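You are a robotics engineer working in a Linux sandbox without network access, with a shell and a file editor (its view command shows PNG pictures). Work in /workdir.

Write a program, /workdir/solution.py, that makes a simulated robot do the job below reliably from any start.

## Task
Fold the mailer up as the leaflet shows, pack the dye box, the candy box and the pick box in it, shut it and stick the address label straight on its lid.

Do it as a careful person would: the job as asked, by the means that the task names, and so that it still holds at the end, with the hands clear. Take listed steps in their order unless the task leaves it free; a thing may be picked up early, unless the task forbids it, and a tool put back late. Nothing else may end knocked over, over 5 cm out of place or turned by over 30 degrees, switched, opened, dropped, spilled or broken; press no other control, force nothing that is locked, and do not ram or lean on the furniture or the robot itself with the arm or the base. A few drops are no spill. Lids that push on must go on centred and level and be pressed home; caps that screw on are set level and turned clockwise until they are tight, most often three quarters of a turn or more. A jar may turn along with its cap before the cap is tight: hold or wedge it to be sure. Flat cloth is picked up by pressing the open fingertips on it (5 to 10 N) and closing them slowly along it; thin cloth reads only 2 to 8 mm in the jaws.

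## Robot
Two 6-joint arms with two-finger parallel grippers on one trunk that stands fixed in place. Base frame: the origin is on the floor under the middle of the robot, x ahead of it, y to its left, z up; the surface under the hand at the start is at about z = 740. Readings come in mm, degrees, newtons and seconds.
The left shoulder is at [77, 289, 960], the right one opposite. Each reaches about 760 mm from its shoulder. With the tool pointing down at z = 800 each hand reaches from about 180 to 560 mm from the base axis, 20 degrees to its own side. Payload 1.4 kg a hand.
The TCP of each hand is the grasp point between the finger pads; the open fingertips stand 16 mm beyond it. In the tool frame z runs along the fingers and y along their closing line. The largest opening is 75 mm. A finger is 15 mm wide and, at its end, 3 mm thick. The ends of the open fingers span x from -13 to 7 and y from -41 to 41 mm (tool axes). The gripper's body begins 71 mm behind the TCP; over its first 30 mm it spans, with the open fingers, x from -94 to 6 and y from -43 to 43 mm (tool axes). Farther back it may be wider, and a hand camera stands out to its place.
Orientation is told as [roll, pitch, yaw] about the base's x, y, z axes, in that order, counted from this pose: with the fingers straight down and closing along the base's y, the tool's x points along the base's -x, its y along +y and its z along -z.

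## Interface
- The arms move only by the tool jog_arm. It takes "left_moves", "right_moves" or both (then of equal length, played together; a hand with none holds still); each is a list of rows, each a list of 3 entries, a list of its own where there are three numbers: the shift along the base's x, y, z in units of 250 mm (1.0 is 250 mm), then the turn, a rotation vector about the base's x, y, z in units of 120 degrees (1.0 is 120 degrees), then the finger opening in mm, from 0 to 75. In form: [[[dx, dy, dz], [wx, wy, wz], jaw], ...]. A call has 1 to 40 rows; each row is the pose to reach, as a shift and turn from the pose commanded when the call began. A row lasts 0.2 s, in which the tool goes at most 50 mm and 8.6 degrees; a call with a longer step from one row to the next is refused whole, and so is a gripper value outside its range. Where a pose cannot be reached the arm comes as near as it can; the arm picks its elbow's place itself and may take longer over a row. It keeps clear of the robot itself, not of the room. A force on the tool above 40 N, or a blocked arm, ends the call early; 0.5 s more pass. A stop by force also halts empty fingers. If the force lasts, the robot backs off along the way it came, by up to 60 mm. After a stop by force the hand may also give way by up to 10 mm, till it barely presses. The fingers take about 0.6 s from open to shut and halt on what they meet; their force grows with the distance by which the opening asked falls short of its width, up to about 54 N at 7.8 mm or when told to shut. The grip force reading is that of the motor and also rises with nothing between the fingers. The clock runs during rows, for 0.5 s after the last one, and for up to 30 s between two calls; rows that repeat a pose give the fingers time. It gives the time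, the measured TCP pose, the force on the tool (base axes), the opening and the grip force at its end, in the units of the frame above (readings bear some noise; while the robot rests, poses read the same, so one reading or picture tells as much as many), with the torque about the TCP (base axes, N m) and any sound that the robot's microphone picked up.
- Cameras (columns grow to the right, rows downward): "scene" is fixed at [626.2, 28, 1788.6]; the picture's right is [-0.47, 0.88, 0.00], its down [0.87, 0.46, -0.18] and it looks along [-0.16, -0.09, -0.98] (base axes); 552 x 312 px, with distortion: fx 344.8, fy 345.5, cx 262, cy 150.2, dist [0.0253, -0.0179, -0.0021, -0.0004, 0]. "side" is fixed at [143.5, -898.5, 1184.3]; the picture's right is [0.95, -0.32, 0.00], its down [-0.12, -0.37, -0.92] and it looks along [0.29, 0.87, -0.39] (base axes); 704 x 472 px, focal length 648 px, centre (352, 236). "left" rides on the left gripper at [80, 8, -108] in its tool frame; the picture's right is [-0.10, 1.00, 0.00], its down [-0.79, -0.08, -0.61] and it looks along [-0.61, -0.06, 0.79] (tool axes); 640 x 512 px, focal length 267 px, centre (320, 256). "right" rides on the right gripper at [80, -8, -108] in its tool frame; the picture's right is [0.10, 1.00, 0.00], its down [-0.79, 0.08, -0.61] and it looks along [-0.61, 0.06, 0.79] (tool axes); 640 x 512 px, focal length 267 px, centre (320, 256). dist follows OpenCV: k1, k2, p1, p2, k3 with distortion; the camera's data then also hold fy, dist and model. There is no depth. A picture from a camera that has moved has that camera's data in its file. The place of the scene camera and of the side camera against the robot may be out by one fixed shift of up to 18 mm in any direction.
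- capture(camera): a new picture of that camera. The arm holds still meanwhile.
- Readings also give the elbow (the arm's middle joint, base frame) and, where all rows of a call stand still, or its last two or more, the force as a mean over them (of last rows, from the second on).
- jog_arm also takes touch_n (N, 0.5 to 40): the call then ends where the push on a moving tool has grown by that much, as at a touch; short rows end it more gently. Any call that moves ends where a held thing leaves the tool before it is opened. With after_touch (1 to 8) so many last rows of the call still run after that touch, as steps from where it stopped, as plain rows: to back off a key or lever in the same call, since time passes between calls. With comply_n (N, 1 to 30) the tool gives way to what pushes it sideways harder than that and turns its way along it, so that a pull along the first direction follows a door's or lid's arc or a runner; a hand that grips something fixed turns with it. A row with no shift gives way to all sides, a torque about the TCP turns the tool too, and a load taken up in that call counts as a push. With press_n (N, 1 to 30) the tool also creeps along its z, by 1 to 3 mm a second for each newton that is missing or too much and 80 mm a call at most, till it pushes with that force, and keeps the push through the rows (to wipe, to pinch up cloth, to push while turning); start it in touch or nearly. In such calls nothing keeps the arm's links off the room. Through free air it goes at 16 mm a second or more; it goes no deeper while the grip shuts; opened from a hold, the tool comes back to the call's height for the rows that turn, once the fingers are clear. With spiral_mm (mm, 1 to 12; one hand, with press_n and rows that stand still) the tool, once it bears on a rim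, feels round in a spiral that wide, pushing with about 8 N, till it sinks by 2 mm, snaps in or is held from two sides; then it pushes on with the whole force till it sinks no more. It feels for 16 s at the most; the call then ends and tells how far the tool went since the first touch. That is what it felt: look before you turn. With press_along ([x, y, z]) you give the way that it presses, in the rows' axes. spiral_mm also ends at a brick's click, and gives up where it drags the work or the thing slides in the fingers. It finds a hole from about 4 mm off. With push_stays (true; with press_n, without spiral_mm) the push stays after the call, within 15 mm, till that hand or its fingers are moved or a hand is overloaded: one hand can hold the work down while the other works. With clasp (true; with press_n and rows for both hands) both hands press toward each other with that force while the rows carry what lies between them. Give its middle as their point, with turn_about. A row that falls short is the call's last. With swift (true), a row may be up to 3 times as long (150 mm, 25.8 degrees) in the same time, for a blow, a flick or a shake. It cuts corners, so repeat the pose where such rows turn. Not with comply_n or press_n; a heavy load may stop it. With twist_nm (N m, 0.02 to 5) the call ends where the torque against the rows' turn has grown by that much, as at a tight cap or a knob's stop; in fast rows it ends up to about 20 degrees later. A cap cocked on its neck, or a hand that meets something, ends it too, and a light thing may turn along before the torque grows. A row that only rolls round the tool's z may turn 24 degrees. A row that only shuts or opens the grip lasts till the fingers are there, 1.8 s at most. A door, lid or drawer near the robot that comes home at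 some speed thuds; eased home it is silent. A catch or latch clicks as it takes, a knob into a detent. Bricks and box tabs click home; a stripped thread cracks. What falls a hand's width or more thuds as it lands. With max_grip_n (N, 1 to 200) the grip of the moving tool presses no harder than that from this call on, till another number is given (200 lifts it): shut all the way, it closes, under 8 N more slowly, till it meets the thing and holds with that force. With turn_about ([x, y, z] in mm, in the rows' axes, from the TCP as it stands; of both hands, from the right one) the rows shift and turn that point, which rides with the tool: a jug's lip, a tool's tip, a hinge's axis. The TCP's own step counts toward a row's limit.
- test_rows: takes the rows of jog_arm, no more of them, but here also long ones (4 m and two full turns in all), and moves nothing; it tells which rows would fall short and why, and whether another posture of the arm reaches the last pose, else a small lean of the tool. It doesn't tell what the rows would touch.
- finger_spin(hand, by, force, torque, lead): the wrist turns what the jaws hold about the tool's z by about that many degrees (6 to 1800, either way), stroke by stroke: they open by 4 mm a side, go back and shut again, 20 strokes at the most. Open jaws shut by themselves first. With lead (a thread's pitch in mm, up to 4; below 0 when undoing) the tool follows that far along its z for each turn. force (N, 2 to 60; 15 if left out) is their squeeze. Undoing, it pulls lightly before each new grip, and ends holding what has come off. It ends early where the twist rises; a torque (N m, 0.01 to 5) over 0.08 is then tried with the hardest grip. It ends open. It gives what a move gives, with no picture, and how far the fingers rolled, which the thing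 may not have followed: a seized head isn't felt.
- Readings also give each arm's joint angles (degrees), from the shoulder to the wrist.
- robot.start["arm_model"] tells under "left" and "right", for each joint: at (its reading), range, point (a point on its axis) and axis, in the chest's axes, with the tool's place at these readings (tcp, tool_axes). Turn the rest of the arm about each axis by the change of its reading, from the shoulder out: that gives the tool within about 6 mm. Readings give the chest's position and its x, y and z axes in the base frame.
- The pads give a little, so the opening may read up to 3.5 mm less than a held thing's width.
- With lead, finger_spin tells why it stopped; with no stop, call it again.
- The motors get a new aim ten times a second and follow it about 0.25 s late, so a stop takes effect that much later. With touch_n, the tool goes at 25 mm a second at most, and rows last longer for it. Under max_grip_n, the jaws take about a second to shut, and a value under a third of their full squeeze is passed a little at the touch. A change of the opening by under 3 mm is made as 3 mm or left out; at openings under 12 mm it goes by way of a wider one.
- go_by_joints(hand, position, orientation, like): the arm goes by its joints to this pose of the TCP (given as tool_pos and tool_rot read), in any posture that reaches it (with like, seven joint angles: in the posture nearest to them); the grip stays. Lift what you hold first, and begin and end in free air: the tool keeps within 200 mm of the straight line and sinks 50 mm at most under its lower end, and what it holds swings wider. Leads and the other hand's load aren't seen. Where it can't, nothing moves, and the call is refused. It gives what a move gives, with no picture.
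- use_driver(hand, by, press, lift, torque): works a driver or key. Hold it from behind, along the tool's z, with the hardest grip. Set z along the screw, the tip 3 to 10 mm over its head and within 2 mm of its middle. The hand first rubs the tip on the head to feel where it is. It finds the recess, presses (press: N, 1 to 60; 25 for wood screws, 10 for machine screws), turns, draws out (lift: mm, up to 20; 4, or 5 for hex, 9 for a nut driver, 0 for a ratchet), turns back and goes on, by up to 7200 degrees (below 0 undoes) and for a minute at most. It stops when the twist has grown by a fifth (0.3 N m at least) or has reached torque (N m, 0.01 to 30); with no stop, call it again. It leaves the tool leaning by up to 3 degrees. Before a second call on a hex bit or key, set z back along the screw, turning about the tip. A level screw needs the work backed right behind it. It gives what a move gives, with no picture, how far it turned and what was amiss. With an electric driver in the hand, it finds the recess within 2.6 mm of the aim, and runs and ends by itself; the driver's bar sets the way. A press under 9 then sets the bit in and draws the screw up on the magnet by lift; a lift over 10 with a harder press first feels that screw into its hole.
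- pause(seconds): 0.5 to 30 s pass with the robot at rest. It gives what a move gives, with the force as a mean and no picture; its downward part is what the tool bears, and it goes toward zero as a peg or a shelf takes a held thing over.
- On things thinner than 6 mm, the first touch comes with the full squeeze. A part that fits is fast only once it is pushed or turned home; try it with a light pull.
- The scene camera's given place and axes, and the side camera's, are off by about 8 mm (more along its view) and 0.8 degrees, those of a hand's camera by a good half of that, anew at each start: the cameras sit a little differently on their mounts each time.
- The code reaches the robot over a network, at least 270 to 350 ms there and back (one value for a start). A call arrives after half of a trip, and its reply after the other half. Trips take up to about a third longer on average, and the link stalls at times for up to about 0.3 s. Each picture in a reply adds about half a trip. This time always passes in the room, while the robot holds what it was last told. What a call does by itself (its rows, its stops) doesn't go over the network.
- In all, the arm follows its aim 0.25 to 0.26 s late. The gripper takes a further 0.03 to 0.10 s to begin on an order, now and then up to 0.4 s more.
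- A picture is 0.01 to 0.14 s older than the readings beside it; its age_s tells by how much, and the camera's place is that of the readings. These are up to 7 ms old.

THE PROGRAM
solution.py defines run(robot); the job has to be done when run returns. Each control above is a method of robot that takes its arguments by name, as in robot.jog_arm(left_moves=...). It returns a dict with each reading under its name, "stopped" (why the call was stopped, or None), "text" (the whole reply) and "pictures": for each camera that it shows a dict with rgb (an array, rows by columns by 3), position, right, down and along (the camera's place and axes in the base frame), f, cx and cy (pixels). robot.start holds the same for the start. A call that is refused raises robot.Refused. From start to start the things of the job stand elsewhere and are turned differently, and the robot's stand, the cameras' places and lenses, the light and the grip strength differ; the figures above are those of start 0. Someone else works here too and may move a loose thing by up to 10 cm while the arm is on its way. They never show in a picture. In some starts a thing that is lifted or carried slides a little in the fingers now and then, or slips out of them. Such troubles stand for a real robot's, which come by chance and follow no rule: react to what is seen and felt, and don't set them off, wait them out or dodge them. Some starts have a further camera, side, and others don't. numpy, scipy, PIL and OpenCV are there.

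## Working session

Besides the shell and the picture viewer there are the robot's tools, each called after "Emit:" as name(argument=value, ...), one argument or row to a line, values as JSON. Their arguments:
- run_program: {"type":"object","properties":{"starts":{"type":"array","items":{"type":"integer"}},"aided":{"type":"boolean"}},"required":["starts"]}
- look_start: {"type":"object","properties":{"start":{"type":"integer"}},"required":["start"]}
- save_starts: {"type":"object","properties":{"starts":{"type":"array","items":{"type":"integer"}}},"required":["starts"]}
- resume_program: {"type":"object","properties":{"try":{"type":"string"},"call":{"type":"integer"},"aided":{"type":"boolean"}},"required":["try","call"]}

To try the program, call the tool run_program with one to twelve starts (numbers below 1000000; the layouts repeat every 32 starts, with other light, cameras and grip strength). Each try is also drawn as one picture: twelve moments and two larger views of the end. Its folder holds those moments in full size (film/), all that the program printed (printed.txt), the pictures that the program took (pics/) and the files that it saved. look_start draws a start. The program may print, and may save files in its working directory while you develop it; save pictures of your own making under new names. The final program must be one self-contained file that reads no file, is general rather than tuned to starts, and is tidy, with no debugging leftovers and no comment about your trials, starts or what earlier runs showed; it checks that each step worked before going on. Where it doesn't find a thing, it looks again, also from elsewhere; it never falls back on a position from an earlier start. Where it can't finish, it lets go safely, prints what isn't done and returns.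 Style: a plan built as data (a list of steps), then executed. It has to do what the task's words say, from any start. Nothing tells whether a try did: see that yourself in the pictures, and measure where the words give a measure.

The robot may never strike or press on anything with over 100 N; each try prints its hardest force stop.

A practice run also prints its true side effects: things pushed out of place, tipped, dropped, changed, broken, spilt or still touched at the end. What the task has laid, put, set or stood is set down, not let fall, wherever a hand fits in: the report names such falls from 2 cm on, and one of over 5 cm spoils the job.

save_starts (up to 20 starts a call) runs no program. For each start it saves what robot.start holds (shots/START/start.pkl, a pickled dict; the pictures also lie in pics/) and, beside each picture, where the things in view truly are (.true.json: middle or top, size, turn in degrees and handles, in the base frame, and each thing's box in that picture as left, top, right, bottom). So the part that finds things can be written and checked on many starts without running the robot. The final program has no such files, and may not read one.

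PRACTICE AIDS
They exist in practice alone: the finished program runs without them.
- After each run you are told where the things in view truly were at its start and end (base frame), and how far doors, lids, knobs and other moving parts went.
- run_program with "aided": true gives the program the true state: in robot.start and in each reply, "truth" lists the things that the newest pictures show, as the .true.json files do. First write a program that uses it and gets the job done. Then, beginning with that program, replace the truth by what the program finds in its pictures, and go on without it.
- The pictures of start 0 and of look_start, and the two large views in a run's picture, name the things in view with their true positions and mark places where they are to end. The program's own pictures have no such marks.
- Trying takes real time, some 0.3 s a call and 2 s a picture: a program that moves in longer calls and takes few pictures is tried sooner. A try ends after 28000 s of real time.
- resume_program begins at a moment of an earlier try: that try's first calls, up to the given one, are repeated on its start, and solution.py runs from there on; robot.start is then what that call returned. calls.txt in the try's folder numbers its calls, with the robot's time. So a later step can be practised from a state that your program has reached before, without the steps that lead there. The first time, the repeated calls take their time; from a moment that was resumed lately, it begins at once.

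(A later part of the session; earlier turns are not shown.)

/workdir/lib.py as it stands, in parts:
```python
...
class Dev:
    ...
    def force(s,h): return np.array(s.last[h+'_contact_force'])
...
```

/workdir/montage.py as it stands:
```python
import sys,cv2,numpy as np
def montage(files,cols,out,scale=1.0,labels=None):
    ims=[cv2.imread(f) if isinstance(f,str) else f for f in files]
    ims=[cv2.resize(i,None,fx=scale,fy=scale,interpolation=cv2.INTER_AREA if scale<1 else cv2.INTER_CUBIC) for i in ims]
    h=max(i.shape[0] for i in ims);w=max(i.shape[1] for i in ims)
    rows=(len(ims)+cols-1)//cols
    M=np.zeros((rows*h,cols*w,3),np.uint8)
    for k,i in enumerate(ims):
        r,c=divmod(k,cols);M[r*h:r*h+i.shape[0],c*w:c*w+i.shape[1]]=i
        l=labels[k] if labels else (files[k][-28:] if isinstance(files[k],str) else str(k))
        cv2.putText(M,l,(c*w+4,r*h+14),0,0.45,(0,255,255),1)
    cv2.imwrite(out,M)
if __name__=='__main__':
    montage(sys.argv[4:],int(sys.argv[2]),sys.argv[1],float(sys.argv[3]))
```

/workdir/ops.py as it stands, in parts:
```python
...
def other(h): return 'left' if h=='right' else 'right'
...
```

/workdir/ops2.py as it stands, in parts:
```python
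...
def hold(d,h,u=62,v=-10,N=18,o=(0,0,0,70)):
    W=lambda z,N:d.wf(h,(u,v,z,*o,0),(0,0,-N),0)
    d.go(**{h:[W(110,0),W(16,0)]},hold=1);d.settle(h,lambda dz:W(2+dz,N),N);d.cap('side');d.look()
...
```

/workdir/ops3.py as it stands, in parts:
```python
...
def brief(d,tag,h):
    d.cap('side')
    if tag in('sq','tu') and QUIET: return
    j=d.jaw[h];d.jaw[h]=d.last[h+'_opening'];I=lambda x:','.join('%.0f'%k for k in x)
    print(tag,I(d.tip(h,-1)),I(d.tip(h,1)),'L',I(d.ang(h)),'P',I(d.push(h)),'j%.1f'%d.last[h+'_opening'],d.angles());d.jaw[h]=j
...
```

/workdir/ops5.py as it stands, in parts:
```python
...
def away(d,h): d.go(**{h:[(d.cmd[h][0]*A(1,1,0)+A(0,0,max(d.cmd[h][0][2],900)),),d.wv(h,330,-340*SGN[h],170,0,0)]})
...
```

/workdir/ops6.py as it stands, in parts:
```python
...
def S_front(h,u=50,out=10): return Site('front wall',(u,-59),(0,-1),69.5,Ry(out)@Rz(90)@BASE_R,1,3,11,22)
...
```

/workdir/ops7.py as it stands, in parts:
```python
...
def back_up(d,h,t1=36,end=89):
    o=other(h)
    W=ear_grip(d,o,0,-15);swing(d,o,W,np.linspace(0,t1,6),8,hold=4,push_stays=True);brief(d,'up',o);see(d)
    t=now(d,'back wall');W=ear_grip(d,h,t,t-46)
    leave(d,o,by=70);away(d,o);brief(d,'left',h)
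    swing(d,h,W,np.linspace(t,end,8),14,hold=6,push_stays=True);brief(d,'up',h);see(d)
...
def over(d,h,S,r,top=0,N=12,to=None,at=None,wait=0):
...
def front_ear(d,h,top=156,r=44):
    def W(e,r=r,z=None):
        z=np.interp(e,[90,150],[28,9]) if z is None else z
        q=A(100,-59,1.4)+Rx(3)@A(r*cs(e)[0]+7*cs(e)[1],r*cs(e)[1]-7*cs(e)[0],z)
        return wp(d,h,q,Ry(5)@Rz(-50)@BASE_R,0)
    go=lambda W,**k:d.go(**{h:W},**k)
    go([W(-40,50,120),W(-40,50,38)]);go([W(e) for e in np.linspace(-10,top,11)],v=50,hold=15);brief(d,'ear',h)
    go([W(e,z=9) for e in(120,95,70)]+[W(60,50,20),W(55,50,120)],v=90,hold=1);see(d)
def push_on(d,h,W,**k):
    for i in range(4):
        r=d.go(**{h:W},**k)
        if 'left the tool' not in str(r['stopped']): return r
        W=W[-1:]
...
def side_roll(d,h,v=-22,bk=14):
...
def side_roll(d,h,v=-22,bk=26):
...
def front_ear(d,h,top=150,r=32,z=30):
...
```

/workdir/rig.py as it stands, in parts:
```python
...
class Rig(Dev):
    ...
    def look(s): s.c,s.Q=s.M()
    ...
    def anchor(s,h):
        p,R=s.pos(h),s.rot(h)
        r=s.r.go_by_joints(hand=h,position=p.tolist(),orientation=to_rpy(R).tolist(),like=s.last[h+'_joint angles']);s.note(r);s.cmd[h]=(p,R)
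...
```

Emit:
resume_program(
  try="084_start28",
  call=261,
  aided=true,
)

```text
start 28: the program ran to its end; ended at 690 s after 118 calls; force stops 0; side effects: none; picture: runs/085_start28/film.png
truly, at the start (base frame, mm): mailer middle [398.0, -48.0, 741.0], turned -91.0 degrees; dye box middle [297.0, 176.0, 748.0], turned -103.0 degrees; mailer inside top [402.0, -48.0, 743.0], turned -91.0 degrees; candy box middle [419.0, 259.0, 748.0], turned -114.0 degrees; pick box middle [312.0, -389.0, 748.0], turned 175.0 degrees; address label middle [557.0, -285.0, 815.0], turned -121.0 degrees; mailer left front ear middle [308.0, 79.0, 741.0], turned to -0.0 degrees (shut 90.0, open 0.0); mailer right front ear middle [303.0, -173.0, 741.0], turned to -0.0 degrees (shut 90.0, open 0.0); mailer right outer wall middle [396.0, -187.0, 741.0], turned to -0.0 degrees (shut 90.0, open 0.0); mailer right wall top middle [395.0, -225.0, 741.0], turned to 0.0 degrees (shut 90.0, open 0.0); mailer left wall top middle [401.0, 128.0, 741.0], turned to 0.0 degrees (shut 90.0, open 0.0); mailer left outer wall middle [400.0, 90.0, 741.0], turned to -0.0 degrees (shut 90.0, open 0.0); mailer right inner wall middle [395.0, -263.0, 741.0], turned to 0.0 degrees (shut 90.0, open 0.0); mailer left inner wall middle [402.0, 166.0, 741.0], turned to 0.0 degrees (shut 90.0, open 0.0); mailer right back ear middle [489.0, -176.0, 741.0], turned to 0.0 degrees (shut 90.0, open 0.0); mailer front wall middle [304.0, -47.0, 741.0], turned to 0.0 degrees (shut 90.0, open 0.0)
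truly, at the end (base frame, mm): mailer middle [348.0, -5.0, 741.0], turned -95.0 degrees; dye box middle [263.0, 266.0, 748.0], turned -112.0 degrees; mailer inside top [352.0, -5.0, 743.0], turned -95.0 degrees; candy box middle [512.0, 267.0, 748.0], turned -1.0 degrees; pick box middle [312.0, -389.0, 748.0], turned 175.0 degrees; address label middle [557.0, -285.0, 815.0], turned -121.0 degrees; fresh egg middle [318.0, 356.0, 772.0], turned -90.0 degrees; fresh egg middle [390.0, 356.0, 772.0], turned -90.0 degrees; fresh egg middle [318.0, 418.0, 772.0], turned -90.0 degrees; fresh egg middle [390.0, 418.0, 772.0], turned -90.0 degrees; pulp tray middle [354.0, 418.0, 749.0], turned -90.0 degrees; fresh egg middle [318.0, 480.0, 772.0], turned -90.0 degrees; mailer left inner wall middle [362.0, 171.0, 790.0], turned to 80.0 degrees (shut 90.0, open 0.0); fresh egg middle [390.0, 480.0, 772.0], turned -90.0 degrees; mailer right lid wing middle [413.0, -129.0, 868.0], turned to 0.7 degrees (shut 90.0, open 0.0); mailer left wall top middle [362.0, 170.0, 754.0], turned to 4.6 degrees (shut 90.0, open 0.0)
truly, parts that move: mailer left front ear turns from 90 (shut) to 0 (open) degrees: -0 at the start, -42.3 to 149.5 on the way, 84.1 at the end; mailer right front ear turns from 90 (shut) to 0 (open) degrees: -0 at the start, -42.3 to 148.3 on the way, 89.6 at the end; mailer right outer wall turns from 90 (shut) to 0 (open) degrees: -0 at the start, -1 to 90.3 on the way, 90 at the end; mailer right wall top turns from 90 (shut) to 0 (open) degrees: 0 at the start, 0 to 96.6 on the way, 69.3 at the end; mailer left wall top turns from 90 (shut) to 0 (open) degrees: 0 at the start, -0.4 to 16.9 on the way, 4.6 at the end; mailer left outer wall turns from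 90 (shut) to 0 (open) degrees: -0 at the start, -2.3 to 22.8 on the way, 9.9 at the end; mailer right inner wall turns from 90 (shut) to 0 (open) degrees: 0 at the start, 0 to 113.6 on the way, 109.9 at the end; mailer left inner wall turns from 90 (shut) to 0 (open) degrees: 0 at the start, 0 to 146.7 on the way, 80 at the end
LFE=84 LIW=17 LLWw=1 LWT=1 RBE=80
  >  t=611 M[352.0, -12.0] -91.0 t0 BW=85 FW=86 LBE=89 LFE=84 LIW=17 RBE=80 RFE=83 RIW=16
b 91,-28,99 134,-9,62 L 46,25 P -5,4,-5 j60.0 M[352  -7 742] y-95.0 t0 LBE=93 LFE=84 LWT=1 RBE=89 RFE=89 RIW=27 RLWw=1 ROW=86 RWT=6
f 73,-18,32 110,-17,30 L 4,28 P 7,-5,6 j37.4 M[352  -6 742] y-96.0 t0 LBE=94 LFE=84 LLWw=1 LWT=1 RBE=90 RFE=90 RIW=62 ROW=90 RWT=97
i 90,-16,31 98,-16,31 L 0,28 P 1,-3,3 j8.4 M[353  -6 742] y-96.0 t0 LBE=94 LFE=84 LLWw=1 LWT=1 RBE=90 RFE=90 RIW=114 ROW=90 RWT=66
sq 90,-16,32 100,-16,31 L 1,28 P 3,-4,6 j9.3 M[353  -6 742] y-96.0 t0 LBE=95 LFE=84 LLWw=1 LWT=1 RBE=90 RFE=90 RIW=110 ROW=90 RWT=70
   ! None ["right hand out of reach, approached as far as the arm can: row 4 (row 4: the arm would meet the robot's body; short by 3.0 mm and 1.0 degrees)"]
down 90,-18,31 99,-18,31 L 1,28 P 5,-7,7 j9.3 M[353  -6 742] y-96.0 t0 LBE=95 LFE=84 LLWw=1 LWT=1 RBE=90 RFE=90 RIW=110 ROW=90 RWT=70
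   ! None ["right hand out of reach, approached as far as the arm can: row 1 (row 1: the arm would meet the robot's body; short by 12.0 mm and 1.0 degrees)"]
  >  t=637 M[353.0, -6.0] -96.0 t0 BW=87 FW=86 LBE=95 LFE=84 LIW=17 RBE=90 RFE=90 RIW=110 ROW=90 RWT=70
  >  t=643 M[348.0, -8.0] -95.0 t0 BW=87 FW=88 LBE=81 LFE=67 LIW=17 RBE=90 RFE=90 RIW=110 ROW=90 RWT=71
b 94,-27,94 139,-9,58 L 45,25 P -4,3,-2 j60.0 M[346 -11 741] y-94.0 t0 LBE=81 LFE=72 LIW=106 LLWw=1 LOW=22 LWT=15 RBE=90 RFE=90 ROW=90 RWT=71
f 81,-20,32 118,-19,32 L 2,28 P 2,-1,-3 j37.1 M[346 -11 741] y-94.0 t0 FW=83 LBE=81 LFE=81 LIW=147 LOW=4 LWT=12 RBE=90 RFE=90 ROW=90 RWT=71
   ! stopped in row 7 (left hand): the held thing left the tool; the commanded pose is now the  []
i 98,-19,29 101,-19,29 L -1,27 P -0,-2,4 j2.9 M[347  -9 743] y-95.0 t1 FW=83 LBE=81 LFE=90 LIW=80 LOW=10 LWT=5 RBE=90 RFE=90 ROW=90 RWT=71
sq 98,-21,30 101,-21,30 L 0,27 P 1,-1,5 j2.9 M[347  -8 742] y-95.0 t0 FW=83 LBE=81 LFE=90 LIW=80 LOW=10 LWT=5 RBE=90 RFE=90 ROW=90 RWT=70
down 97,-21,24 100,-21,24 L 1,27 P 3,-8,-2 j2.9 M[347  -8 742] y-95.0 t0 FW=87 LBE=81 LFE=90 LIW=80 LOW=10 LWT=5 RBE=90 RFE=90 ROW=90 RWT=70
  >  t=674 M[347.0, -7.0] -95.0 t0 BW=87 FW=87 LBE=81 LFE=90 LIW=80 LOW=10 LWT=5 RBE=90 RFE=90 RIW=110 ROW=90 RWT=70
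   ! None ["right hand out of reach, approached as far as the arm can: row 1 (row 1: the arm would meet the robot's body; short by 19.0 mm and 0.0 degrees)"]
  >  t=688 M[348.0, -5.0] -95.0 t0 BW=83 FW=87 LBE=81 LFE=84 LIW=80 LOW=10 LWT=5 RBE=90 RFE=90 RIW=110 ROW=90 RWT=69
```

View /workdir/runs/085_start28/film.png

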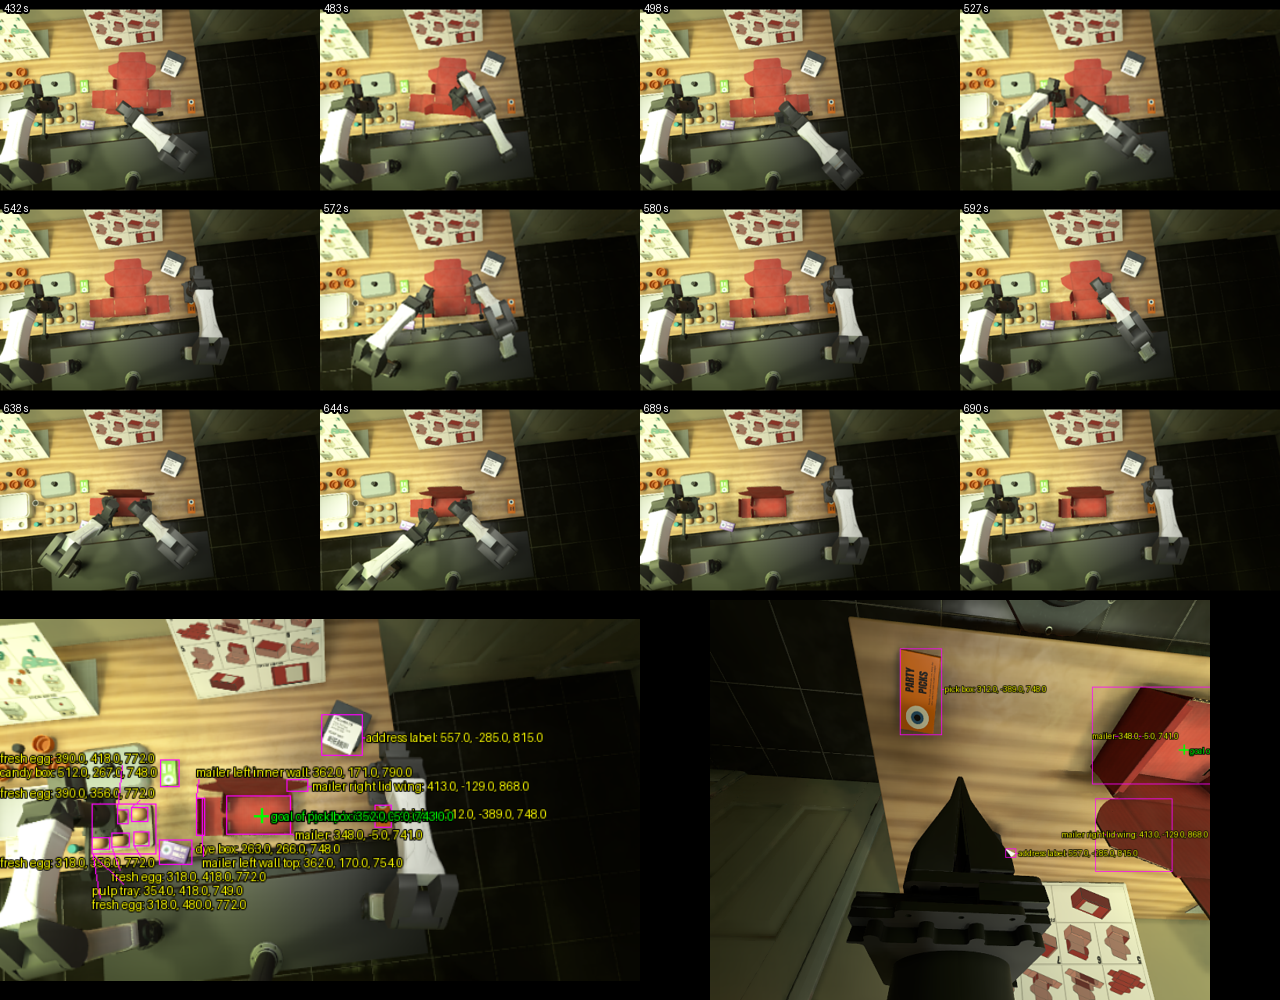

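```bash
cd /workdir; cat runs/085_start28/printed.txt | head -30; tail -62 runs/085_start28/calls.txt | cut -c1-90 | awk '{printf "%s | ", $0} NR%3==0{print ""}'; ls runs/085_start28/pics | head -80 | tr '\n' ' '; cat ms.py
```

```text
  >  t=497 M[358.0, -7.0] -92.0 t0 FW=83 RBE=80 RFE=-22 RIW=16
pinch 132,-55,33 132,-57,33 L -0,4 P -2,1,-6 j2.0 M[355  -6 742] y-93.0 t0 FW=87 LBE=79 LFE=-19 LIW=17 RFE=14 RIW=16
ear 64,-46,34 65,-44,35 L 2,4 P 3,0,-5 j2.0 M[355  -6 743] y-93.0 t1 FW=86 LBE=79 LFE=-19 LIW=17 LOW=-2 LWT=2 RBE=80 RFE=148
  >  t=534 M[355.0, -7.0] -92.0 t0 FW=86 LBE=78 LFE=-19 LIW=17 RBE=80 RFE=83 RIW=16
  >  t=541 M[355.0, -7.0] -93.0 t0 FW=86 LBE=78 LFE=-19 LIW=17 RBE=80 RFE=83 RIW=16
pinch 132,-56,32 132,-58,32 L -0,3 P -1,1,-2 j2.0 M[351  -6 742] y-91.0 t0 FW=87 LFE=16 LIW=17 LWT=1 RBE=79 RFE=83 RIW=16 ROW=-1 RWT=1
ear 68,-46,33 69,-44,33 L 1,4 P 1,0,-2 j2.0 M[354  -6 742] y-92.0 t0 FW=86 LBE=78 LFE=150 LWT=1 RBE=79 RFE=83 RIW=16 RWT=1
  >  t=572 M[355.0, -5.0] -92.0 t0 FW=86 LBE=78 LFE=84 LIW=17 RBE=79 RFE=83 RIW=16
  >  t=579 M[355.0, -6.0] -92.0 t0 FW=86 LBE=78 LFE=84 LIW=17 RBE=79 RFE=83 RIW=16
pinch 106,83,30 108,83,30 L 10,-15 P -1,0,-1 j2.0 M[354  -9 742] y-92.0 t0 RBE=79 RFE=83 RIW=16 RLWw=1 RWT=1
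up 99,52,42 101,52,42 L 1,19 P -2,9,-17 j2.0 M[340  -8 741] y-92.0 t0 BW=33 FW=86 RBE=89 RFE=83 RIW=16 RLWw=1 RWT=1
  >  t=590 M[340.0, -8.0] -92.0 t0 BW=33 FW=86 LBE=78 LFE=84 LIW=17 RBE=89 RFE=83 RIW=16
pinch 106,60,42 108,60,41 L 8,-13 P -1,-1,-5 j2.0 M[340  -8 741] y-92.0 t0 BW=33 LBE=78 LFE=84 LLWw=1 LWT=1 RBE=89 RFE=83 RLWw=1
left 106,59,42 108,59,41 L 8,-14 P -1,-1,-4 j2.0 M[339  -8 741] y-92.0 t0 BW=33 FW=86 LBE=78 LFE=84 LIW=17 LLWw=1 LWT=1 RIW=16
up 96,37,30 98,37,30 L 0,39 P -1,5,-14 j2.0 M[352 -12 742] y-91.0 t0 BW=84 FW=86 LBE=88 LFE=84 LIW=17 LLWw=1 LWT=1 RBE=80
  >  t=611 M[352.0, -12.0] -91.0 t0 BW=85 FW=86 LBE=89 LFE=84 LIW=17 RBE=80 RFE=83 RIW=16
b 91,-28,99 134,-9,62 L 46,25 P -5,4,-5 j60.0 M[352  -7 742] y-95.0 t0 LBE=93 LFE=84 LWT=1 RBE=89 RFE=89 RIW=27 RLWw=1 ROW=86 RWT=6
f 73,-18,32 110,-17,30 L 4,28 P 7,-5,6 j37.4 M[352  -6 742] y-96.0 t0 LBE=94 LFE=84 LLWw=1 LWT=1 RBE=90 RFE=90 RIW=62 ROW=90 RWT=97
i 90,-16,31 98,-16,31 L 0,28 P 1,-3,3 j8.4 M[353  -6 742] y-96.0 t0 LBE=94 LFE=84 LLWw=1 LWT=1 RBE=90 RFE=90 RIW=114 ROW=90 RWT=66
sq 90,-16,32 100,-16,31 L 1,28 P 3,-4,6 j9.3 M[353  -6 742] y-96.0 t0 LBE=95 LFE=84 LLWw=1 LWT=1 RBE=90 RFE=90 RIW=110 ROW=90 RWT=70
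   ! None ["right hand out of reach, approached as far as the arm can: row 4 (row 4: the arm would meet the robot's body; short by 3.0 mm and 1.0 degrees)"]
down 90,-18,31 99,-18,31 L 1,28 P 5,-7,7 j9.3 M[353  -6 742] y-96.0 t0 LBE=95 LFE=84 LLWw=1 LWT=1 RBE=90 RFE=90 RIW=110 ROW=90 RWT=70
   ! None ["right hand out of reach, approached as far as the arm can: row 1 (row 1: the arm would meet the robot's body; short by 12.0 mm and 1.0 degrees)"]
  >  t=637 M[353.0, -6.0] -96.0 t0 BW=87 FW=86 LBE=95 LFE=84 LIW=17 RBE=90 RFE=90 RIW=110 ROW=90 RWT=70
  >  t=643 M[348.0, -8.0] -95.0 t0 BW=87 FW=88 LBE=81 LFE=67 LIW=17 RBE=90 RFE=90 RIW=110 ROW=90 RWT=71
b 94,-27,94 139,-9,58 L 45,25 P -4,3,-2 j60.0 M[346 -11 741] y-94.0 t0 LBE=81 LFE=72 LIW=106 LLWw=1 LOW=22 LWT=15 RBE=90 RFE=90 ROW=90 RWT=71
f 81,-20,32 118,-19,32 L 2,28 P 2,-1,-3 j37.1 M[346 -11 741] y-94.0 t0 FW=83 LBE=81 LFE=81 LIW=147 LOW=4 LWT=12 RBE=90 RFE=90 ROW=90 RWT=71
   ! stopped in row 7 (left hand): the held thing left the tool; the commanded pose is now the  []
i 98,-19,29 101,-19,29 L -1,27 P -0,-2,4 j2.9 M[347  -9 743] y-95.0 t1 FW=83 LBE=81 LFE=90 LIW=80 LOW=10 LWT=5 RBE=90 RFE=90 ROW=90 RWT=71
sq 98,-21,30 101,-21,30 L 0,27 P 1,-1,5 j2.9 M[347  -8 742] y-95.0 t0 FW=83 LBE=81 LFE=90 LIW=80 LOW=10 LWT=5 RBE=90 RFE=90 ROW=90 RWT=70
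318 596.2 s jog_arm | 319 598.2 s jog_arm | 320 598.5 s capture | 
321 600.5 s jog_arm | 322 602.1 s jog_arm | 323 603.1 s go_by_joints | 
324 605.4 s jog_arm | 325 605.7 s capture | 326 610.7 s jog_arm | 
327 611.0 s capture | 328 611.4 s capture | 329 611.9 s capture | 
330 614.1 s jog_arm | 331 615.8 s jog_arm | 332 619.4 s jog_arm | 
333 622.2 s jog_arm | 334 622.6 s capture | 335 626.1 s jog_arm | 
336 626.4 s capture | 337 628.8 s jog_arm | 338 629.1 s capture | 
339 631.0 s jog_arm | 340 633.3 s jog_arm | 341 633.6 s capture | 
342 635.3 s jog_arm | 343 635.7 s capture | 344 637.4 s jog_arm | 
345 637.7 s capture | 346 638.2 s capture | 347 640.2 s jog_arm | 
348 642.0 s jog_arm | 349 643.0 s go_by_joints | 350 643.3 s capture | 
351 643.8 s capture | 352 646.1 s jog_arm | 353 647.9 s jog_arm | 
354 651.5 s jog_arm | 355 654.3 s jog_arm | 356 654.6 s capture | 
357 658.2 s jog_arm | 358 658.5 s capture | 359 661.3 s jog_arm | 
360 662.8 s jog_arm | 361 663.1 s capture | 362 664.9 s jog_arm | 
363 667.1 s jog_arm | 364 667.4 s capture | 365 671.6 s jog_arm | 
366 671.9 s capture | 367 673.7 s jog_arm | 368 674.0 s capture | 
369 674.5 s capture | 370 676.5 s jog_arm | 371 678.3 s jog_arm | 
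372 679.3 s go_by_joints | 373 681.8 s jog_arm | 374 683.5 s jog_arm | 
375 684.6 s jog_arm | 376 685.6 s go_by_joints | 377 688.4 s jog_arm | 
378 688.8 s capture | 379 689.3 s capture | 307_scene.json 307_scene.png 308_side.json 308_side.png 309_scene.json 309_scene.png 317_side.json 317_side.png 321_side.json 321_side.png 324_side.json 324_side.png 328_side.json 328_side.png 329_scene.json 329_scene.png 333_side.json 333_side.png 334_scene.json 334_scene.png 339_side.json 339_side.png 343_side.json 343_side.png 345_side.json 345_side.png 350_side.json 350_side.png 351_scene.json 351_scene.png 355_side.json 355_side.png 356_scene.json 356_scene.png 360_side.json 360_side.png 362_side.json 362_side.png 363_side.json 363_side.png 364_scene.json 364_scene.png 368_side.json 368_side.png 373_side.json 373_side.png 375_side.json 375_side.png 376_side.json 376_side.png 377_scene.json 377_scene.png 382_side.json 382_side.png 384_side.json 384_side.png 386_side.json 386_side.png 389_side.json 389_side.png 391_side.json 391_side.png 393_side.json 393_side.png 394_scene.json 394_scene.png 398_side.json 398_side.png 399_scene.json 399_scene.png 404_side.json 404_side.png 406_side.json 406_side.png 409_side.json 409_side.png 412_side.json 412_side.png 414_side.json 414_side.png import sys,glob,cv2
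from montage import montage
# ms.py run cols x0,y0,x1,y1 scale idx...   (indices into the side pictures of a run)
run=sorted(glob.glob('runs/%s_*'%sys.argv[1]))[0];F=sorted(glob.glob(run+'/pics/*_side.png'),key=lambda f:int(f.split('/')[-1].split('_')[0]))
x0,y0,x1,y1=map(int,sys.argv[3].split(','));idx=[int(i) for i in sys.argv[5:]] or range(len(F))
montage([cv2.imread(F[i])[y0:y1,x0:x1] for i in idx],int(sys.argv[2]),'v/m.png',float(sys.argv[4]),[str(i) for i in idx])
```

```bash
cd /workdir; cat > ops8.py <<'EOF'
from ops7 import *
def ear_sweep(d,h,top=158,r=40,bk=20):
    e0=now(d,h+' back ear')
    def W(e,r=r,F=0):
        n=cs(e+90);t=A(100,1.4)+r*cs(e)-3*n
        return wp(d,h,(t[0],92,t[1]+2),Rx(bk)@Ry(np.interp(e,[60,150],[25,8]))@BASE_R,0,(F*n[0],0,F*n[1]))
    go=lambda W,**k:d.go(**{h:W},**k)
    p=W(35,62);go([(p[0]+A(0,0,70),*p[1:]),p]);go([W(e,F=max(0,(e-70)/13)) for e in np.linspace(50,top,9)],v=50,hold=8);brief(d,'ear',h)
    go([W(e) for e in(130,100,75)]+[W(65,70),W(70,120)],v=90)
def shift(d,h,dx,dy=0):
    d.go(**{h:(d.cmd[h][0]+A(dx,dy,0),)},v=40,hold=2,press_n=10,press_along=DOWN,push_stays=True);see(d)
EOF
cat > solution.py <<'EOF'
import sys; sys.path.insert(0,'/workdir')
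from ops8 import *
def run(robot):
    d=Rig(robot);see(d);d.anchor('right');d.anchor('left')
    for h in('right','left'):
        o=other(h);hold(d,o,70,0,N=12,o=(0,12,0,20));ear_sweep(d,h);away(d,h);d.up(o,110);away(d,o);see(d)
    h='right'
    over(d,h,S_front(h,20,35),34,148,14,at=(355,-20,-100),to=(360,-10,-90),wait=1)
    away(d,h)
    for h in('right','left'):
        o=other(h);hold(d,o,150,10,N=10,o=(0,10,0,20));front_ear(d,h,158,34,42);away(d,h);d.up(o,110);away(d,o);see(d)
    back_up(d,'left',end=83)
    shift(d,'left',385-d.c[0])
    side_roll(d,'right')
EOF
```

```text
(no output)
```

Emit:
resume_program(
  try="068_start28",
  call=239,
  aided=true,
)

```text
start 28: the program ran to its end; ended at 701 s after 134 calls; force stops 0; side effects: pk box left back ear is still touched; pk box right side is still touched; pk box right inner is still touched; pk box left front ear is still touched; picture: runs/086_start28/film.png
truly, at the start (base frame, mm): mailer middle [398.0, -48.0, 741.0], turned -91.0 degrees; dye box middle [297.0, 176.0, 748.0], turned -103.0 degrees; mailer inside top [402.0, -48.0, 743.0], turned -91.0 degrees; candy box middle [419.0, 259.0, 748.0], turned -114.0 degrees; pick box middle [312.0, -389.0, 748.0], turned 175.0 degrees; address label middle [557.0, -285.0, 815.0], turned -121.0 degrees; mailer left front ear middle [308.0, 79.0, 741.0], turned to -0.0 degrees (shut 90.0, open 0.0); mailer right front ear middle [303.0, -173.0, 741.0], turned to -0.0 degrees (shut 90.0, open 0.0); mailer right outer wall middle [396.0, -187.0, 741.0], turned to -0.0 degrees (shut 90.0, open 0.0); mailer right wall top middle [395.0, -225.0, 741.0], turned to 0.0 degrees (shut 90.0, open 0.0); mailer left wall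 top middle [401.0, 128.0, 741.0], turned to 0.0 degrees (shut 90.0, open 0.0); mailer left outer wall middle [400.0, 90.0, 741.0], turned to -0.0 degrees (shut 90.0, open 0.0); mailer right inner wall middle [395.0, -263.0, 741.0], turned to 0.0 degrees (shut 90.0, open 0.0); mailer left inner wall middle [402.0, 166.0, 741.0], turned to 0.0 degrees (shut 90.0, open 0.0); mailer right back ear middle [489.0, -176.0, 741.0], turned to 0.0 degrees (shut 90.0, open 0.0); mailer front wall middle [304.0, -47.0, 741.0], turned to 0.0 degrees (shut 90.0, open 0.0)
truly, at the end (base frame, mm): mailer middle [391.0, -7.0, 741.0], turned -92.0 degrees; dye box middle [262.0, 268.0, 748.0], turned -113.0 degrees; mailer inside top [395.0, -7.0, 743.0], turned -92.0 degrees; candy box middle [512.0, 267.0, 748.0], turned -1.0 degrees; pick box middle [312.0, -389.0, 748.0], turned 175.0 degrees; address label middle [557.0, -285.0, 815.0], turned -121.0 degrees; mailer right front ear middle [352.0, -106.0, 777.0], turned to 89.6 degrees (shut 90.0, open 0.0); mailer left back ear middle [429.0, 91.0, 777.0], turned to 91.5 degrees (shut 90.0, open 0.0); mailer right inner wall middle [387.0, -104.0, 779.0], turned to 107.2 degrees (shut 90.0, open 0.0); mailer right outer wall middle [387.0, -111.0, 777.0], turned to 89.9 degrees (shut 90.0, open 0.0); mailer right wall top middle [387.0, -107.0, 813.0], turned to 72.9 degrees (shut 90.0, open 0.0); mailer left front ear middle [359.0, 95.0, 777.0], turned to 87.8 degrees (shut 90.0, open 0.0); mailer left outer wall middle [396.0, 131.0, 742.0], turned to 0.2 degrees (shut 90.0, open 0.0); mailer right back ear middle [421.0, -108.0, 777.0], turned to 89.6 degrees (shut 90.0, open 0.0); mailer left wall top middle [397.0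, 170.0, 742.0], turned to 0.8 degrees (shut 90.0, open 0.0); mailer left lid wing middle [461.0, 108.0, 869.0], turned to 1.1 degrees (shut 90.0, open 0.0)
truly, parts that move: mailer left front ear turns from 90 (shut) to 0 (open) degrees: -0 at the start, -44 to 157.2 on the way, 87.8 at the end; mailer right front ear turns from 90 (shut) to 0 (open) degrees: -0 at the start, -44 to 157 on the way, 89.6 at the end; mailer right outer wall turns from 90 (shut) to 0 (open) degrees: -0 at the start, -1.4 to 90 on the way, 89.9 at the end; mailer right wall top turns from 90 (shut) to 0 (open) degrees: 0 at the start, 0 to 98.2 on the way, 72.9 at the end; mailer left wall top turns from 90 (shut) to 0 (open) degrees: 0 at the start, -0.4 to 1.7 on the way, 0.8 at the end; mailer left outer wall turns from 90 (shut) to 0 (open) degrees: -0 at the start, -1.9 to 0.6 on the way, 0.2 at the end; mailer right inner wall turns from 90 (shut) to 0 (open) degrees: 0 at the start, 0 to 112.4 on the way, 107.2 at the end; mailer left inner wall turns from 90 (shut) to 0 (open) degrees: 0 at the start, 0 to 16.7 on the way, 16.7 at the end
=82 RFE=-24 RIW=16
pinch 132,-55,44 132,-57,44 L 0,3 P -0,1,-2 j2.0 M[363  -5 742] y-92.0 t0 FW=87 LBE=91 LFE=-22 LIW=17 LOW=-1 LWT=1 RFE=15 RIW=16
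ear 63,-50,46 64,-49,46 L 1,4 P 2,1,-5 j2.0 M[364  -5 742] y-92.0 t0 FW=86 LBE=91 LFE=-22 LIW=17 LOW=-2 LWT=2 RBE=82 RFE=157
  >  t=589 M[364.0, -6.0] -92.0 t0 FW=86 LBE=91 LFE=-22 LIW=17 RBE=82 RFE=88 RIW=16
  >  t=597 M[364.0, -5.0] -92.0 t0 FW=86 LBE=91 LFE=-22 LIW=17 RBE=82 RFE=88 RIW=16
pinch 133,-53,44 133,-55,44 L -0,4 P -0,0,-1 j2.0 M[363  -6 742] y-91.0 t0 FW=86 LFE=15 LIW=17 LWT=1 RBE=82 RFE=88 RIW=16 RWT=1
ear 64,-49,45 65,-47,45 L 1,4 P 1,0,-3 j2.0 M[364  -5 742] y-91.0 t0 FW=86 LBE=90 LFE=157 LWT=1 RBE=82 RFE=88 RIW=16 ROW=-1 RWT=1
  >  t=627 M[364.0, -5.0] -91.0 t0 FW=86 LBE=90 LFE=88 LIW=17 RBE=82 RFE=88 RIW=16
  >  t=635 M[364.0, -5.0] -91.0 t0 FW=86 LBE=90 LFE=88 LIW=17 RBE=82 RFE=88 RIW=16
pinch 104,81,29 106,81,29 L 7,-16 P -0,1,2 j2.0 M[363  -7 742] y-91.0 t0 RBE=82 RFE=88 RIW=16 RLWw=1 RWT=1
up 99,46,39 101,46,39 L 0,17 P -3,13,-20 j2.0 M[343  -7 741] y-91.0 t0 BW=32 FW=86 RBE=89 RFE=88 RIW=16 RLWw=1 RWT=1
  >  t=646 M[343.0, -7.0] -91.0 t0 BW=32 FW=86 LBE=90 LFE=88 LIW=17 RBE=90 RFE=88 RIW=16
pinch 99,58,39 101,58,39 L -0,-14 P 0,1,1 j2.0 M[343  -7 741] y-91.0 t0 BW=32 LBE=90 LFE=88 LLWw=1 RBE=90 RFE=88 RLWw=1 RWT=1
left 99,57,39 101,57,39 L -0,-14 P 0,1,1 j2.0 M[342  -7 742] y-91.0 t0 BW=32 FW=86 LBE=90 LFE=88 LIW=17 LLWw=1 LWT=1 RBE=90
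up 96,37,25 98,37,25 L 0,39 P -2,7,-17 j2.0 M[349  -8 742] y-91.0 t0 BW=85 FW=86 LBE=90 LFE=88 LIW=17 LLWw=1 LWT=1 RBE=90
  >  t=667 M[350.0, -8.0] -92.0 t0 BW=85 FW=86 LBE=91 LFE=88 LIW=17 RBE=90 RFE=88 RIW=16
  >  t=671 M[393.0, -12.0] -88.0 t0 BW=86 FW=86 LBE=87 LFE=88 LIW=17 RBE=90 RFE=88 RIW=16
b 91,-27,99 135,-9,62 L 46,25 P -7,5,-7 j60.0 M[390  -8 741] y-91.0 t0 LBE=91 LFE=88 LWT=1 RBE=90 RFE=89 RIW=27 RLWw=1 ROW=87 RWT=6
f 74,-20,33 111,-18,31 L 4,27 P 5,-2,0 j37.1 M[388  -7 741] y-93.0 t0 LBE=92 LFE=88 LLWw=1 LWT=1 RBE=90 RFE=90 RIW=60 ROW=90 RWT=98
i 91,-15,31 100,-15,31 L -0,28 P 1,-5,6 j8.4 M[391  -7 741] y-92.0 t0 LBE=91 LFE=88 LLWw=1 LWT=1 RBE=90 RFE=90 RIW=112 ROW=90 RWT=68
sq 91,-17,31 100,-17,31 L 1,28 P 3,-5,8 j9.0 M[391  -7 742] y-92.0 t0 LBE=91 LFE=88 LLWw=1 LWT=1 RBE=90 RFE=90 RIW=110 ROW=90 RWT=70
down 93,-19,27 102,-19,27 L 1,27 P 2,-4,-13 j9.0 M[390  -7 741] y-92.0 t0 LBE=92 LFE=88 LLWw=1 LWT=1 RBE=90 RFE=90 RIW=108 ROW=90 RWT=72
  >  t=700 M[391.0, -7.0] -92.0 t0 BW=86 FW=86 LBE=92 LFE=88 LIW=17 RBE=90 RFE=90 RIW=107 ROW=90 RWT=73
```

```bash
cd /workdir; cat $(ls -d runs/* | tail -1)/printed.txt | cut -c1-170
```

```text
  >  t=433 M[399.0, -23.0] -96.0 t0 FW=57 RIW=17
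ear 57,90,20 57,90,20 L 11,19 P 2,-1,-1 j0.0 M[399 -23 741] y-96.0 t0 FW=57 LBE=79 RBE=158 RLWw=1
  >  t=464 M[399.0, -23.0] -96.0 t0 FW=57 LBE=79 LIW=17 RBE=90 RIW=17
ear 58,89,19 58,89,19 L 10,19 P 1,-2,-2 j0.0 M[399 -23 741] y-96.0 t0 FW=57 LBE=159 RBE=90
  >  t=491 M[399.0, -23.0] -96.0 t0 FW=57 LBE=91 LIW=17 RBE=90 RIW=17
top 10,-27,14 10,-26,12 L 57,-59 P 5,-3,-0 j2.3 M[372  -3 741] y-99.0 t0 FW=146 LFE=-21 RBE=90 RFE=-21 RIW=17
wait 10,-27,14 10,-26,12 L 57,-59 P 5,-3,-0 j2.3 M[366  -2 741] y-100.0 t0 FW=152 LFE=-44 RBE=84 RFE=-44 RIW=17
  >  t=554 M[366.0, -5.0] -91.0 t0 FW=84 LBE=91 LFE=-22 LIW=17 RBE=82 RFE=-24 RIW=16
pinch 132,-55,44 132,-57,44 L 0,3 P -0,1,-2 j2.0 M[363  -5 742] y-92.0 t0 FW=87 LBE=91 LFE=-22 LIW=17 LOW=-1 LWT=1 RFE=15 RIW=16
ear 63,-50,46 64,-49,46 L 1,4 P 2,1,-5 j2.0 M[364  -5 742] y-92.0 t0 FW=86 LBE=91 LFE=-22 LIW=17 LOW=-2 LWT=2 RBE=82 RFE=157
  >  t=589 M[364.0, -6.0] -92.0 t0 FW=86 LBE=91 LFE=-22 LIW=17 RBE=82 RFE=88 RIW=16
  >  t=597 M[364.0, -5.0] -92.0 t0 FW=86 LBE=91 LFE=-22 LIW=17 RBE=82 RFE=88 RIW=16
pinch 133,-53,44 133,-55,44 L -0,4 P -0,0,-1 j2.0 M[363  -6 742] y-91.0 t0 FW=86 LFE=15 LIW=17 LWT=1 RBE=82 RFE=88 RIW=16 RWT=1
ear 64,-49,45 65,-47,45 L 1,4 P 1,0,-3 j2.0 M[364  -5 742] y-91.0 t0 FW=86 LBE=90 LFE=157 LWT=1 RBE=82 RFE=88 RIW=16 ROW=-1 RWT=1
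  >  t=627 M[364.0, -5.0] -91.0 t0 FW=86 LBE=90 LFE=88 LIW=17 RBE=82 RFE=88 RIW=16
  >  t=635 M[364.0, -5.0] -91.0 t0 FW=86 LBE=90 LFE=88 LIW=17 RBE=82 RFE=88 RIW=16
pinch 104,81,29 106,81,29 L 7,-16 P -0,1,2 j2.0 M[363  -7 742] y-91.0 t0 RBE=82 RFE=88 RIW=16 RLWw=1 RWT=1
up 99,46,39 101,46,39 L 0,17 P -3,13,-20 j2.0 M[343  -7 741] y-91.0 t0 BW=32 FW=86 RBE=89 RFE=88 RIW=16 RLWw=1 RWT=1
  >  t=646 M[343.0, -7.0] -91.0 t0 BW=32 FW=86 LBE=90 LFE=88 LIW=17 RBE=90 RFE=88 RIW=16
pinch 99,58,39 101,58,39 L -0,-14 P 0,1,1 j2.0 M[343  -7 741] y-91.0 t0 BW=32 LBE=90 LFE=88 LLWw=1 RBE=90 RFE=88 RLWw=1 RWT=1
left 99,57,39 101,57,39 L -0,-14 P 0,1,1 j2.0 M[342  -7 742] y-91.0 t0 BW=32 FW=86 LBE=90 LFE=88 LIW=17 LLWw=1 LWT=1 RBE=90
up 96,37,25 98,37,25 L 0,39 P -2,7,-17 j2.0 M[349  -8 742] y-91.0 t0 BW=85 FW=86 LBE=90 LFE=88 LIW=17 LLWw=1 LWT=1 RBE=90
  >  t=667 M[350.0, -8.0] -92.0 t0 BW=85 FW=86 LBE=91 LFE=88 LIW=17 RBE=90 RFE=88 RIW=16
  >  t=671 M[393.0, -12.0] -88.0 t0 BW=86 FW=86 LBE=87 LFE=88 LIW=17 RBE=90 RFE=88 RIW=16
b 91,-27,99 135,-9,62 L 46,25 P -7,5,-7 j60.0 M[390  -8 741] y-91.0 t0 LBE=91 LFE=88 LWT=1 RBE=90 RFE=89 RIW=27 RLWw=1 ROW=87 RWT=6
f 74,-20,33 111,-18,31 L 4,27 P 5,-2,0 j37.1 M[388  -7 741] y-93.0 t0 LBE=92 LFE=88 LLWw=1 LWT=1 RBE=90 RFE=90 RIW=60 ROW=90 RWT=98
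i 91,-15,31 100,-15,31 L -0,28 P 1,-5,6 j8.4 M[391  -7 741] y-92.0 t0 LBE=91 LFE=88 LLWw=1 LWT=1 RBE=90 RFE=90 RIW=112 ROW=90 RWT=68
sq 91,-17,31 100,-17,31 L 1,28 P 3,-5,8 j9.0 M[391  -7 742] y-92.0 t0 LBE=91 LFE=88 LLWw=1 LWT=1 RBE=90 RFE=90 RIW=110 ROW=90 RWT=70
down 93,-19,27 102,-19,27 L 1,27 P 2,-4,-13 j9.0 M[390  -7 741] y-92.0 t0 LBE=92 LFE=88 LLWw=1 LWT=1 RBE=90 RFE=90 RIW=108 ROW=90 RWT=72
  >  t=700 M[391.0, -7.0] -92.0 t0 BW=86 FW=86 LBE=92 LFE=88 LIW=17 RBE=90 RFE=90 RIW=107 ROW=90 RWT=73
```

```bash
cd /workdir; tail -3 runs/086_start28/calls.txt; cat >> ops8.py <<'EOF'
def wall_press(d,h,v=-15,N=28,u=98,bk=8):
    W=lambda z,N=0:wp(d,h,(u,v,z),Rx(bk)@Rz(90)@BASE_R,0,(0,0,-N))
    d.go(**{h:[W(130),W(84)]},hold=1);d.go(**{h:W(74,3)},v=30,hold=1);brief(d,'on',h)
    for n in(10,18,26,34):
        r=d.go(**{h:W(73,n)},v=20,hold=3);brief(d,'N%d %s %s'%(n,r.get('heard'),d.force(h).round()),h)
        if r.get('heard'): break
    d.go(**{h:W(120)});see(d)
EOF
cat > solution.py <<'EOF'
import sys; sys.path.insert(0,'/workdir')
from ops8 import *
def run(robot):
    d=Rig(robot);see(d);h='right'
    d.jaw['left']=0;d.go(right=(None,None,30),hold=3);d.anchor(h);d.go(right=wp(d,h,(96,-20,110),Rx(27)@BASE_R,30));see(d)
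    wall_press(d,h)
EOF
```

```text
371 700.0 s jog_arm
372 700.3 s capture
373 700.8 s capture
```

Emit:
resume_program(
  try="086_start28",
  call=373,
  aided=true,
)

```text
start 28: the program ran to its end; ended at 718 s after 15 calls; force stops 0; side effects: pk box left back ear is still touched; pk box left front ear is still touched; picture: runs/087_start28/film.png
truly, at the start (base frame, mm): mailer middle [398.0, -48.0, 741.0], turned -91.0 degrees; dye box middle [297.0, 176.0, 748.0], turned -103.0 degrees; mailer inside top [402.0, -48.0, 743.0], turned -91.0 degrees; candy box middle [419.0, 259.0, 748.0], turned -114.0 degrees; pick box middle [312.0, -389.0, 748.0], turned 175.0 degrees; address label middle [557.0, -285.0, 815.0], turned -121.0 degrees; mailer left front ear middle [308.0, 79.0, 741.0], turned to -0.0 degrees (shut 90.0, open 0.0); mailer right front ear middle [303.0, -173.0, 741.0], turned to -0.0 degrees (shut 90.0, open 0.0); mailer right outer wall middle [396.0, -187.0, 741.0], turned to -0.0 degrees (shut 90.0, open 0.0); mailer right wall top middle [395.0, -225.0, 741.0], turned to 0.0 degrees (shut 90.0, open 0.0); mailer left wall top middle [401.0, 128.0, 741.0], turned to 0.0 degrees (shut 90.0, open 0.0); mailer left outer wall middle [400.0, 90.0, 741.0], turned to -0.0 degrees (shut 90.0, open 0.0); mailer right inner wall middle [395.0, -263.0, 741.0], turned to 0.0 degrees (shut 90.0, open 0.0); mailer left inner wall middle [402.0, 166.0, 741.0], turned to 0.0 degrees (shut 90.0, open 0.0); mailer right back ear middle [489.0, -176.0, 741.0], turned to 0.0 degrees (shut 90.0, open 0.0); mailer front wall middle [304.0, -47.0, 741.0], turned to 0.0 degrees (shut 90.0, open 0.0)
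truly, at the end (base frame, mm): mailer middle [391.0, -7.0, 742.0], turned -92.0 degrees; dye box middle [262.0, 268.0, 748.0], turned -113.0 degrees; mailer inside top [395.0, -7.0, 743.0], turned -92.0 degrees; candy box middle [512.0, 267.0, 748.0], turned -1.0 degrees; pick box middle [312.0, -389.0, 748.0], turned 175.0 degrees; address label middle [557.0, -285.0, 815.0], turned -121.0 degrees; mailer left back ear middle [429.0, 91.0, 777.0], turned to 91.5 degrees (shut 90.0, open 0.0); mailer left front ear middle [359.0, 95.0, 777.0], turned to 87.8 degrees (shut 90.0, open 0.0); mailer left outer wall middle [396.0, 131.0, 742.0], turned to 0.2 degrees (shut 90.0, open 0.0); mailer right wall top middle [387.0, -107.0, 812.0], turned to 83.7 degrees (shut 90.0, open 0.0); mailer right lid wing middle [452.0, -128.0, 869.0], turned to 0.7 degrees (shut 90.0, open 0.0); mailer left wall top middle [397.0, 169.0, 742.0], turned to 0.8 degrees (shut 90.0, open 0.0); mailer right inner wall middle [387.0, -104.0, 778.0], turned to 95.6 degrees (shut 90.0, open 0.0); mailer right front ear middle [352.0, -106.0, 777.0], turned to 89.5 degrees (shut 90.0, open 0.0); mailer right outer wall middle [387.0, -111.0, 777.0], turned to 89.6 degrees (shut 90.0, open 0.0); mailer left lid wing middle [461.0, 108.0, 869.0], turned to 1.1 degrees (shut 90.0, open 0.0)
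truly, parts that move: mailer left front ear turns from 90 (shut) to 0 (open) degrees: -0 at the start, -44 to 157.2 on the way, 87.8 at the end; mailer right front ear turns from 90 (shut) to 0 (open) degrees: -0 at the start, -44 to 157 on the way, 89.5 at the end; mailer right outer wall turns from 90 (shut) to 0 (open) degrees: -0 at the start, -1.4 to 90 on the way, 89.6 at the end; mailer right wall top turns from 90 (shut) to 0 (open) degrees: 0 at the start, 0 to 98.2 on the way, 83.7 at the end; mailer left wall top turns from 90 (shut) to 0 (open) degrees: 0 at the start, -0.4 to 1.7 on the way, 0.8 at the end; mailer left outer wall turns from 90 (shut) to 0 (open) degrees: -0 at the start, -1.9 to 0.6 on the way, 0.2 at the end; mailer right inner wall turns from 90 (shut) to 0 (open) degrees: 0 at the start, 0 to 112.4 on the way, 95.6 at the end; mailer left inner wall turns from 90 (shut) to 0 (open) degrees: 0 at the start, 0 to 16.7 on the way, 16.7 at the end
  >  t=701 M[391.0, -7.0] -92.0 t0 FW=86 LBE=92 LFE=88 RBE=90 RFE=90 RIW=107 ROW=90 RWT=73
  >  t=706 M[391.0, -7.0] -92.0 t0 BW=87 FW=86 LBE=92 LFE=88 RBE=90 RFE=90 RIW=107 ROW=90 RWT=74
on 100,-17,74 100,-17,74 L -0,8 P -0,1,-5 j0.0 M[391  -7 741] y-92.0 t0 LBE=91 LFE=88 LLWw=1 LWT=1 RBE=90 RFE=90 RLWw=1 ROW=90 RWT=79
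   ! None ['heard: click, click']
N10 click, click [ 1.  1. 13.] 100,-18,72 100,-18,72 L -0,7 P -1,1,-10 j0.0 M[391  -7 741] y-92.0 t0 LBE=91 LFE=88 LLWw=1 LWT=1 RBE=90 RFE=90 RLWw=1 ROW=90 RWT=84
  >  t=717 M[391.0, -7.0] -92.0 t0 BW=87 FW=86 LBE=92 LFE=88 RBE=90 RFE=90 RIW=107 ROW=90 RWT=84
```

```bash
cd /workdir; cat cl.py | head -60; tail -2 runs/087_start28/calls.txt; cat >> ops8.py <<'EOF'
def wall_hold(d,h,v=-15,bk=25):
    W=lambda z,j,N=0:wp(d,h,(100,v,z),Rx(bk)@BASE_R,j,(0,0,-N))
    d.go(**{h:[W(120,34),W(85,34)]},hold=1);d.go(**{h:W(48,34)},v=80,hold=1);d.go(**{h:W(48,0)},hold=4,max_grip_n=200);d.go(**{h:W(48,0,8)},hold=1);brief(d,'hold',h)
def side_roll(d,h,v=-20,bk=27):
    def W(ph,de,r,L,j,F=0,bk=bk):
        H=A(103.3,1.4)+70*cs(ph);n=cs(ph+de-90);t=H+6.8*cs(ph+max(de/4,min(90,de-42)))+r*cs(ph+de)+1.4*n
        return wp(d,h,(t[0],v,t[1]),Rx(bk)@Ry(L)@BASE_R,j,(-F*n[0],0,-F*n[1]),-1)
    T=lambda u,z,L,j,f=-1,F=(0,0,0),bk=bk:wp(d,h,(u,v,z),Rx(bk)@Ry(L)@BASE_R,j,F,f)
    def go(W,tag=None,**k):
        r=push_on(d,h,W if isinstance(W,list) else [W],**k)
        if tag: brief(d,tag,h)
        return r
    go([T(265,80,30,0,bk=10),T(268,25,42,0,bk=10)]);go(T(265,5,42,0,bk=10),v=60,hold=2)
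    go([T(232,5,42,0,bk=10),W(12,20,45,42,0,bk=10),W(30,30,40,42,0,3,bk=14)],v=50,hold=1)
    go([W(60,36,30,42,30,5,bk=22),W(86,42,24,42,60,6)],'b',v=50,hold=1);d.look()
    go([W(90,65,27,38,56,8),W(90,95,32,30,48,8),W(90,120,38,16,45,7),W(90,145,46,4,37,6)],'f',v=30,hold=1)
    go([T(82,24,-3,25,F=(3,0,0)),T(95,28,-3,10),T(96,30,0,3)],'i',v=20,hold=2)
    go(T(100,30,0,30,0),hold=3);go(T(100,110,0,30,0));d.anchor(h);see(d)
EOF
cat > solution.py <<'EOF'
import sys; sys.path.insert(0,'/workdir')
from ops8 import *
def run(robot):
    d=Rig(robot);see(d);h='right';d.anchor(h)
    wall_hold(d,h)
    d.go(left=(None,None,20),hold=3);brief(d,'open','left');d.anchor('left');d.go(left=(d.cmd['left'][0]+A(0,0,70),),v=60);see(d)
    side_roll(d,'left')
    d.go(right=(None,None,30),hold=3);d.up(h,70);d.anchor(h);away(d,h)
    wall_press(d,'left');away(d,'left');see(d)
EOF
```

```text
from geo import *
from ops6 import Rx,Ry,BASE_R,cs,MIR,S_front,S_ear,S_side
def CL(tip,R,j,ang,c=(370,0),yaw=-90,f=0,h='right',lim=14,n=3,skip=(),ign=()):
    tip=A(*tip);p=tip-R@A(0,-f*j/2,16)
    if h=='left': p,R=MIR@p,MIR@R@np.diag([1,-1.,1])
    Q=Rz(yaw);c0=A(*c,740);p=c0+Q@p;R=Q@R
    G={k:v for k,v in arm_parts(h,p,R,j).items() if not k.startswith(ign) or not ign};M={k:v for k,v in mailer_parts(c0+A(0,0,1.4),Q,ang).items() if k not in skip}
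    low=min((v[:,2].min()-740,k) for k,v in G.items() if k[0]!='f' or k[1]!='0')
    return 'm%d low %s%.0f %s %s'%(margin(h,p,R),low[1],low[0],clear(G,M,lim,n),clear({k:v for k,v in G.items() if k!='upper'},robot_parts(),25,1) or '')
387 717.0 s capture
388 717.5 s capture
```

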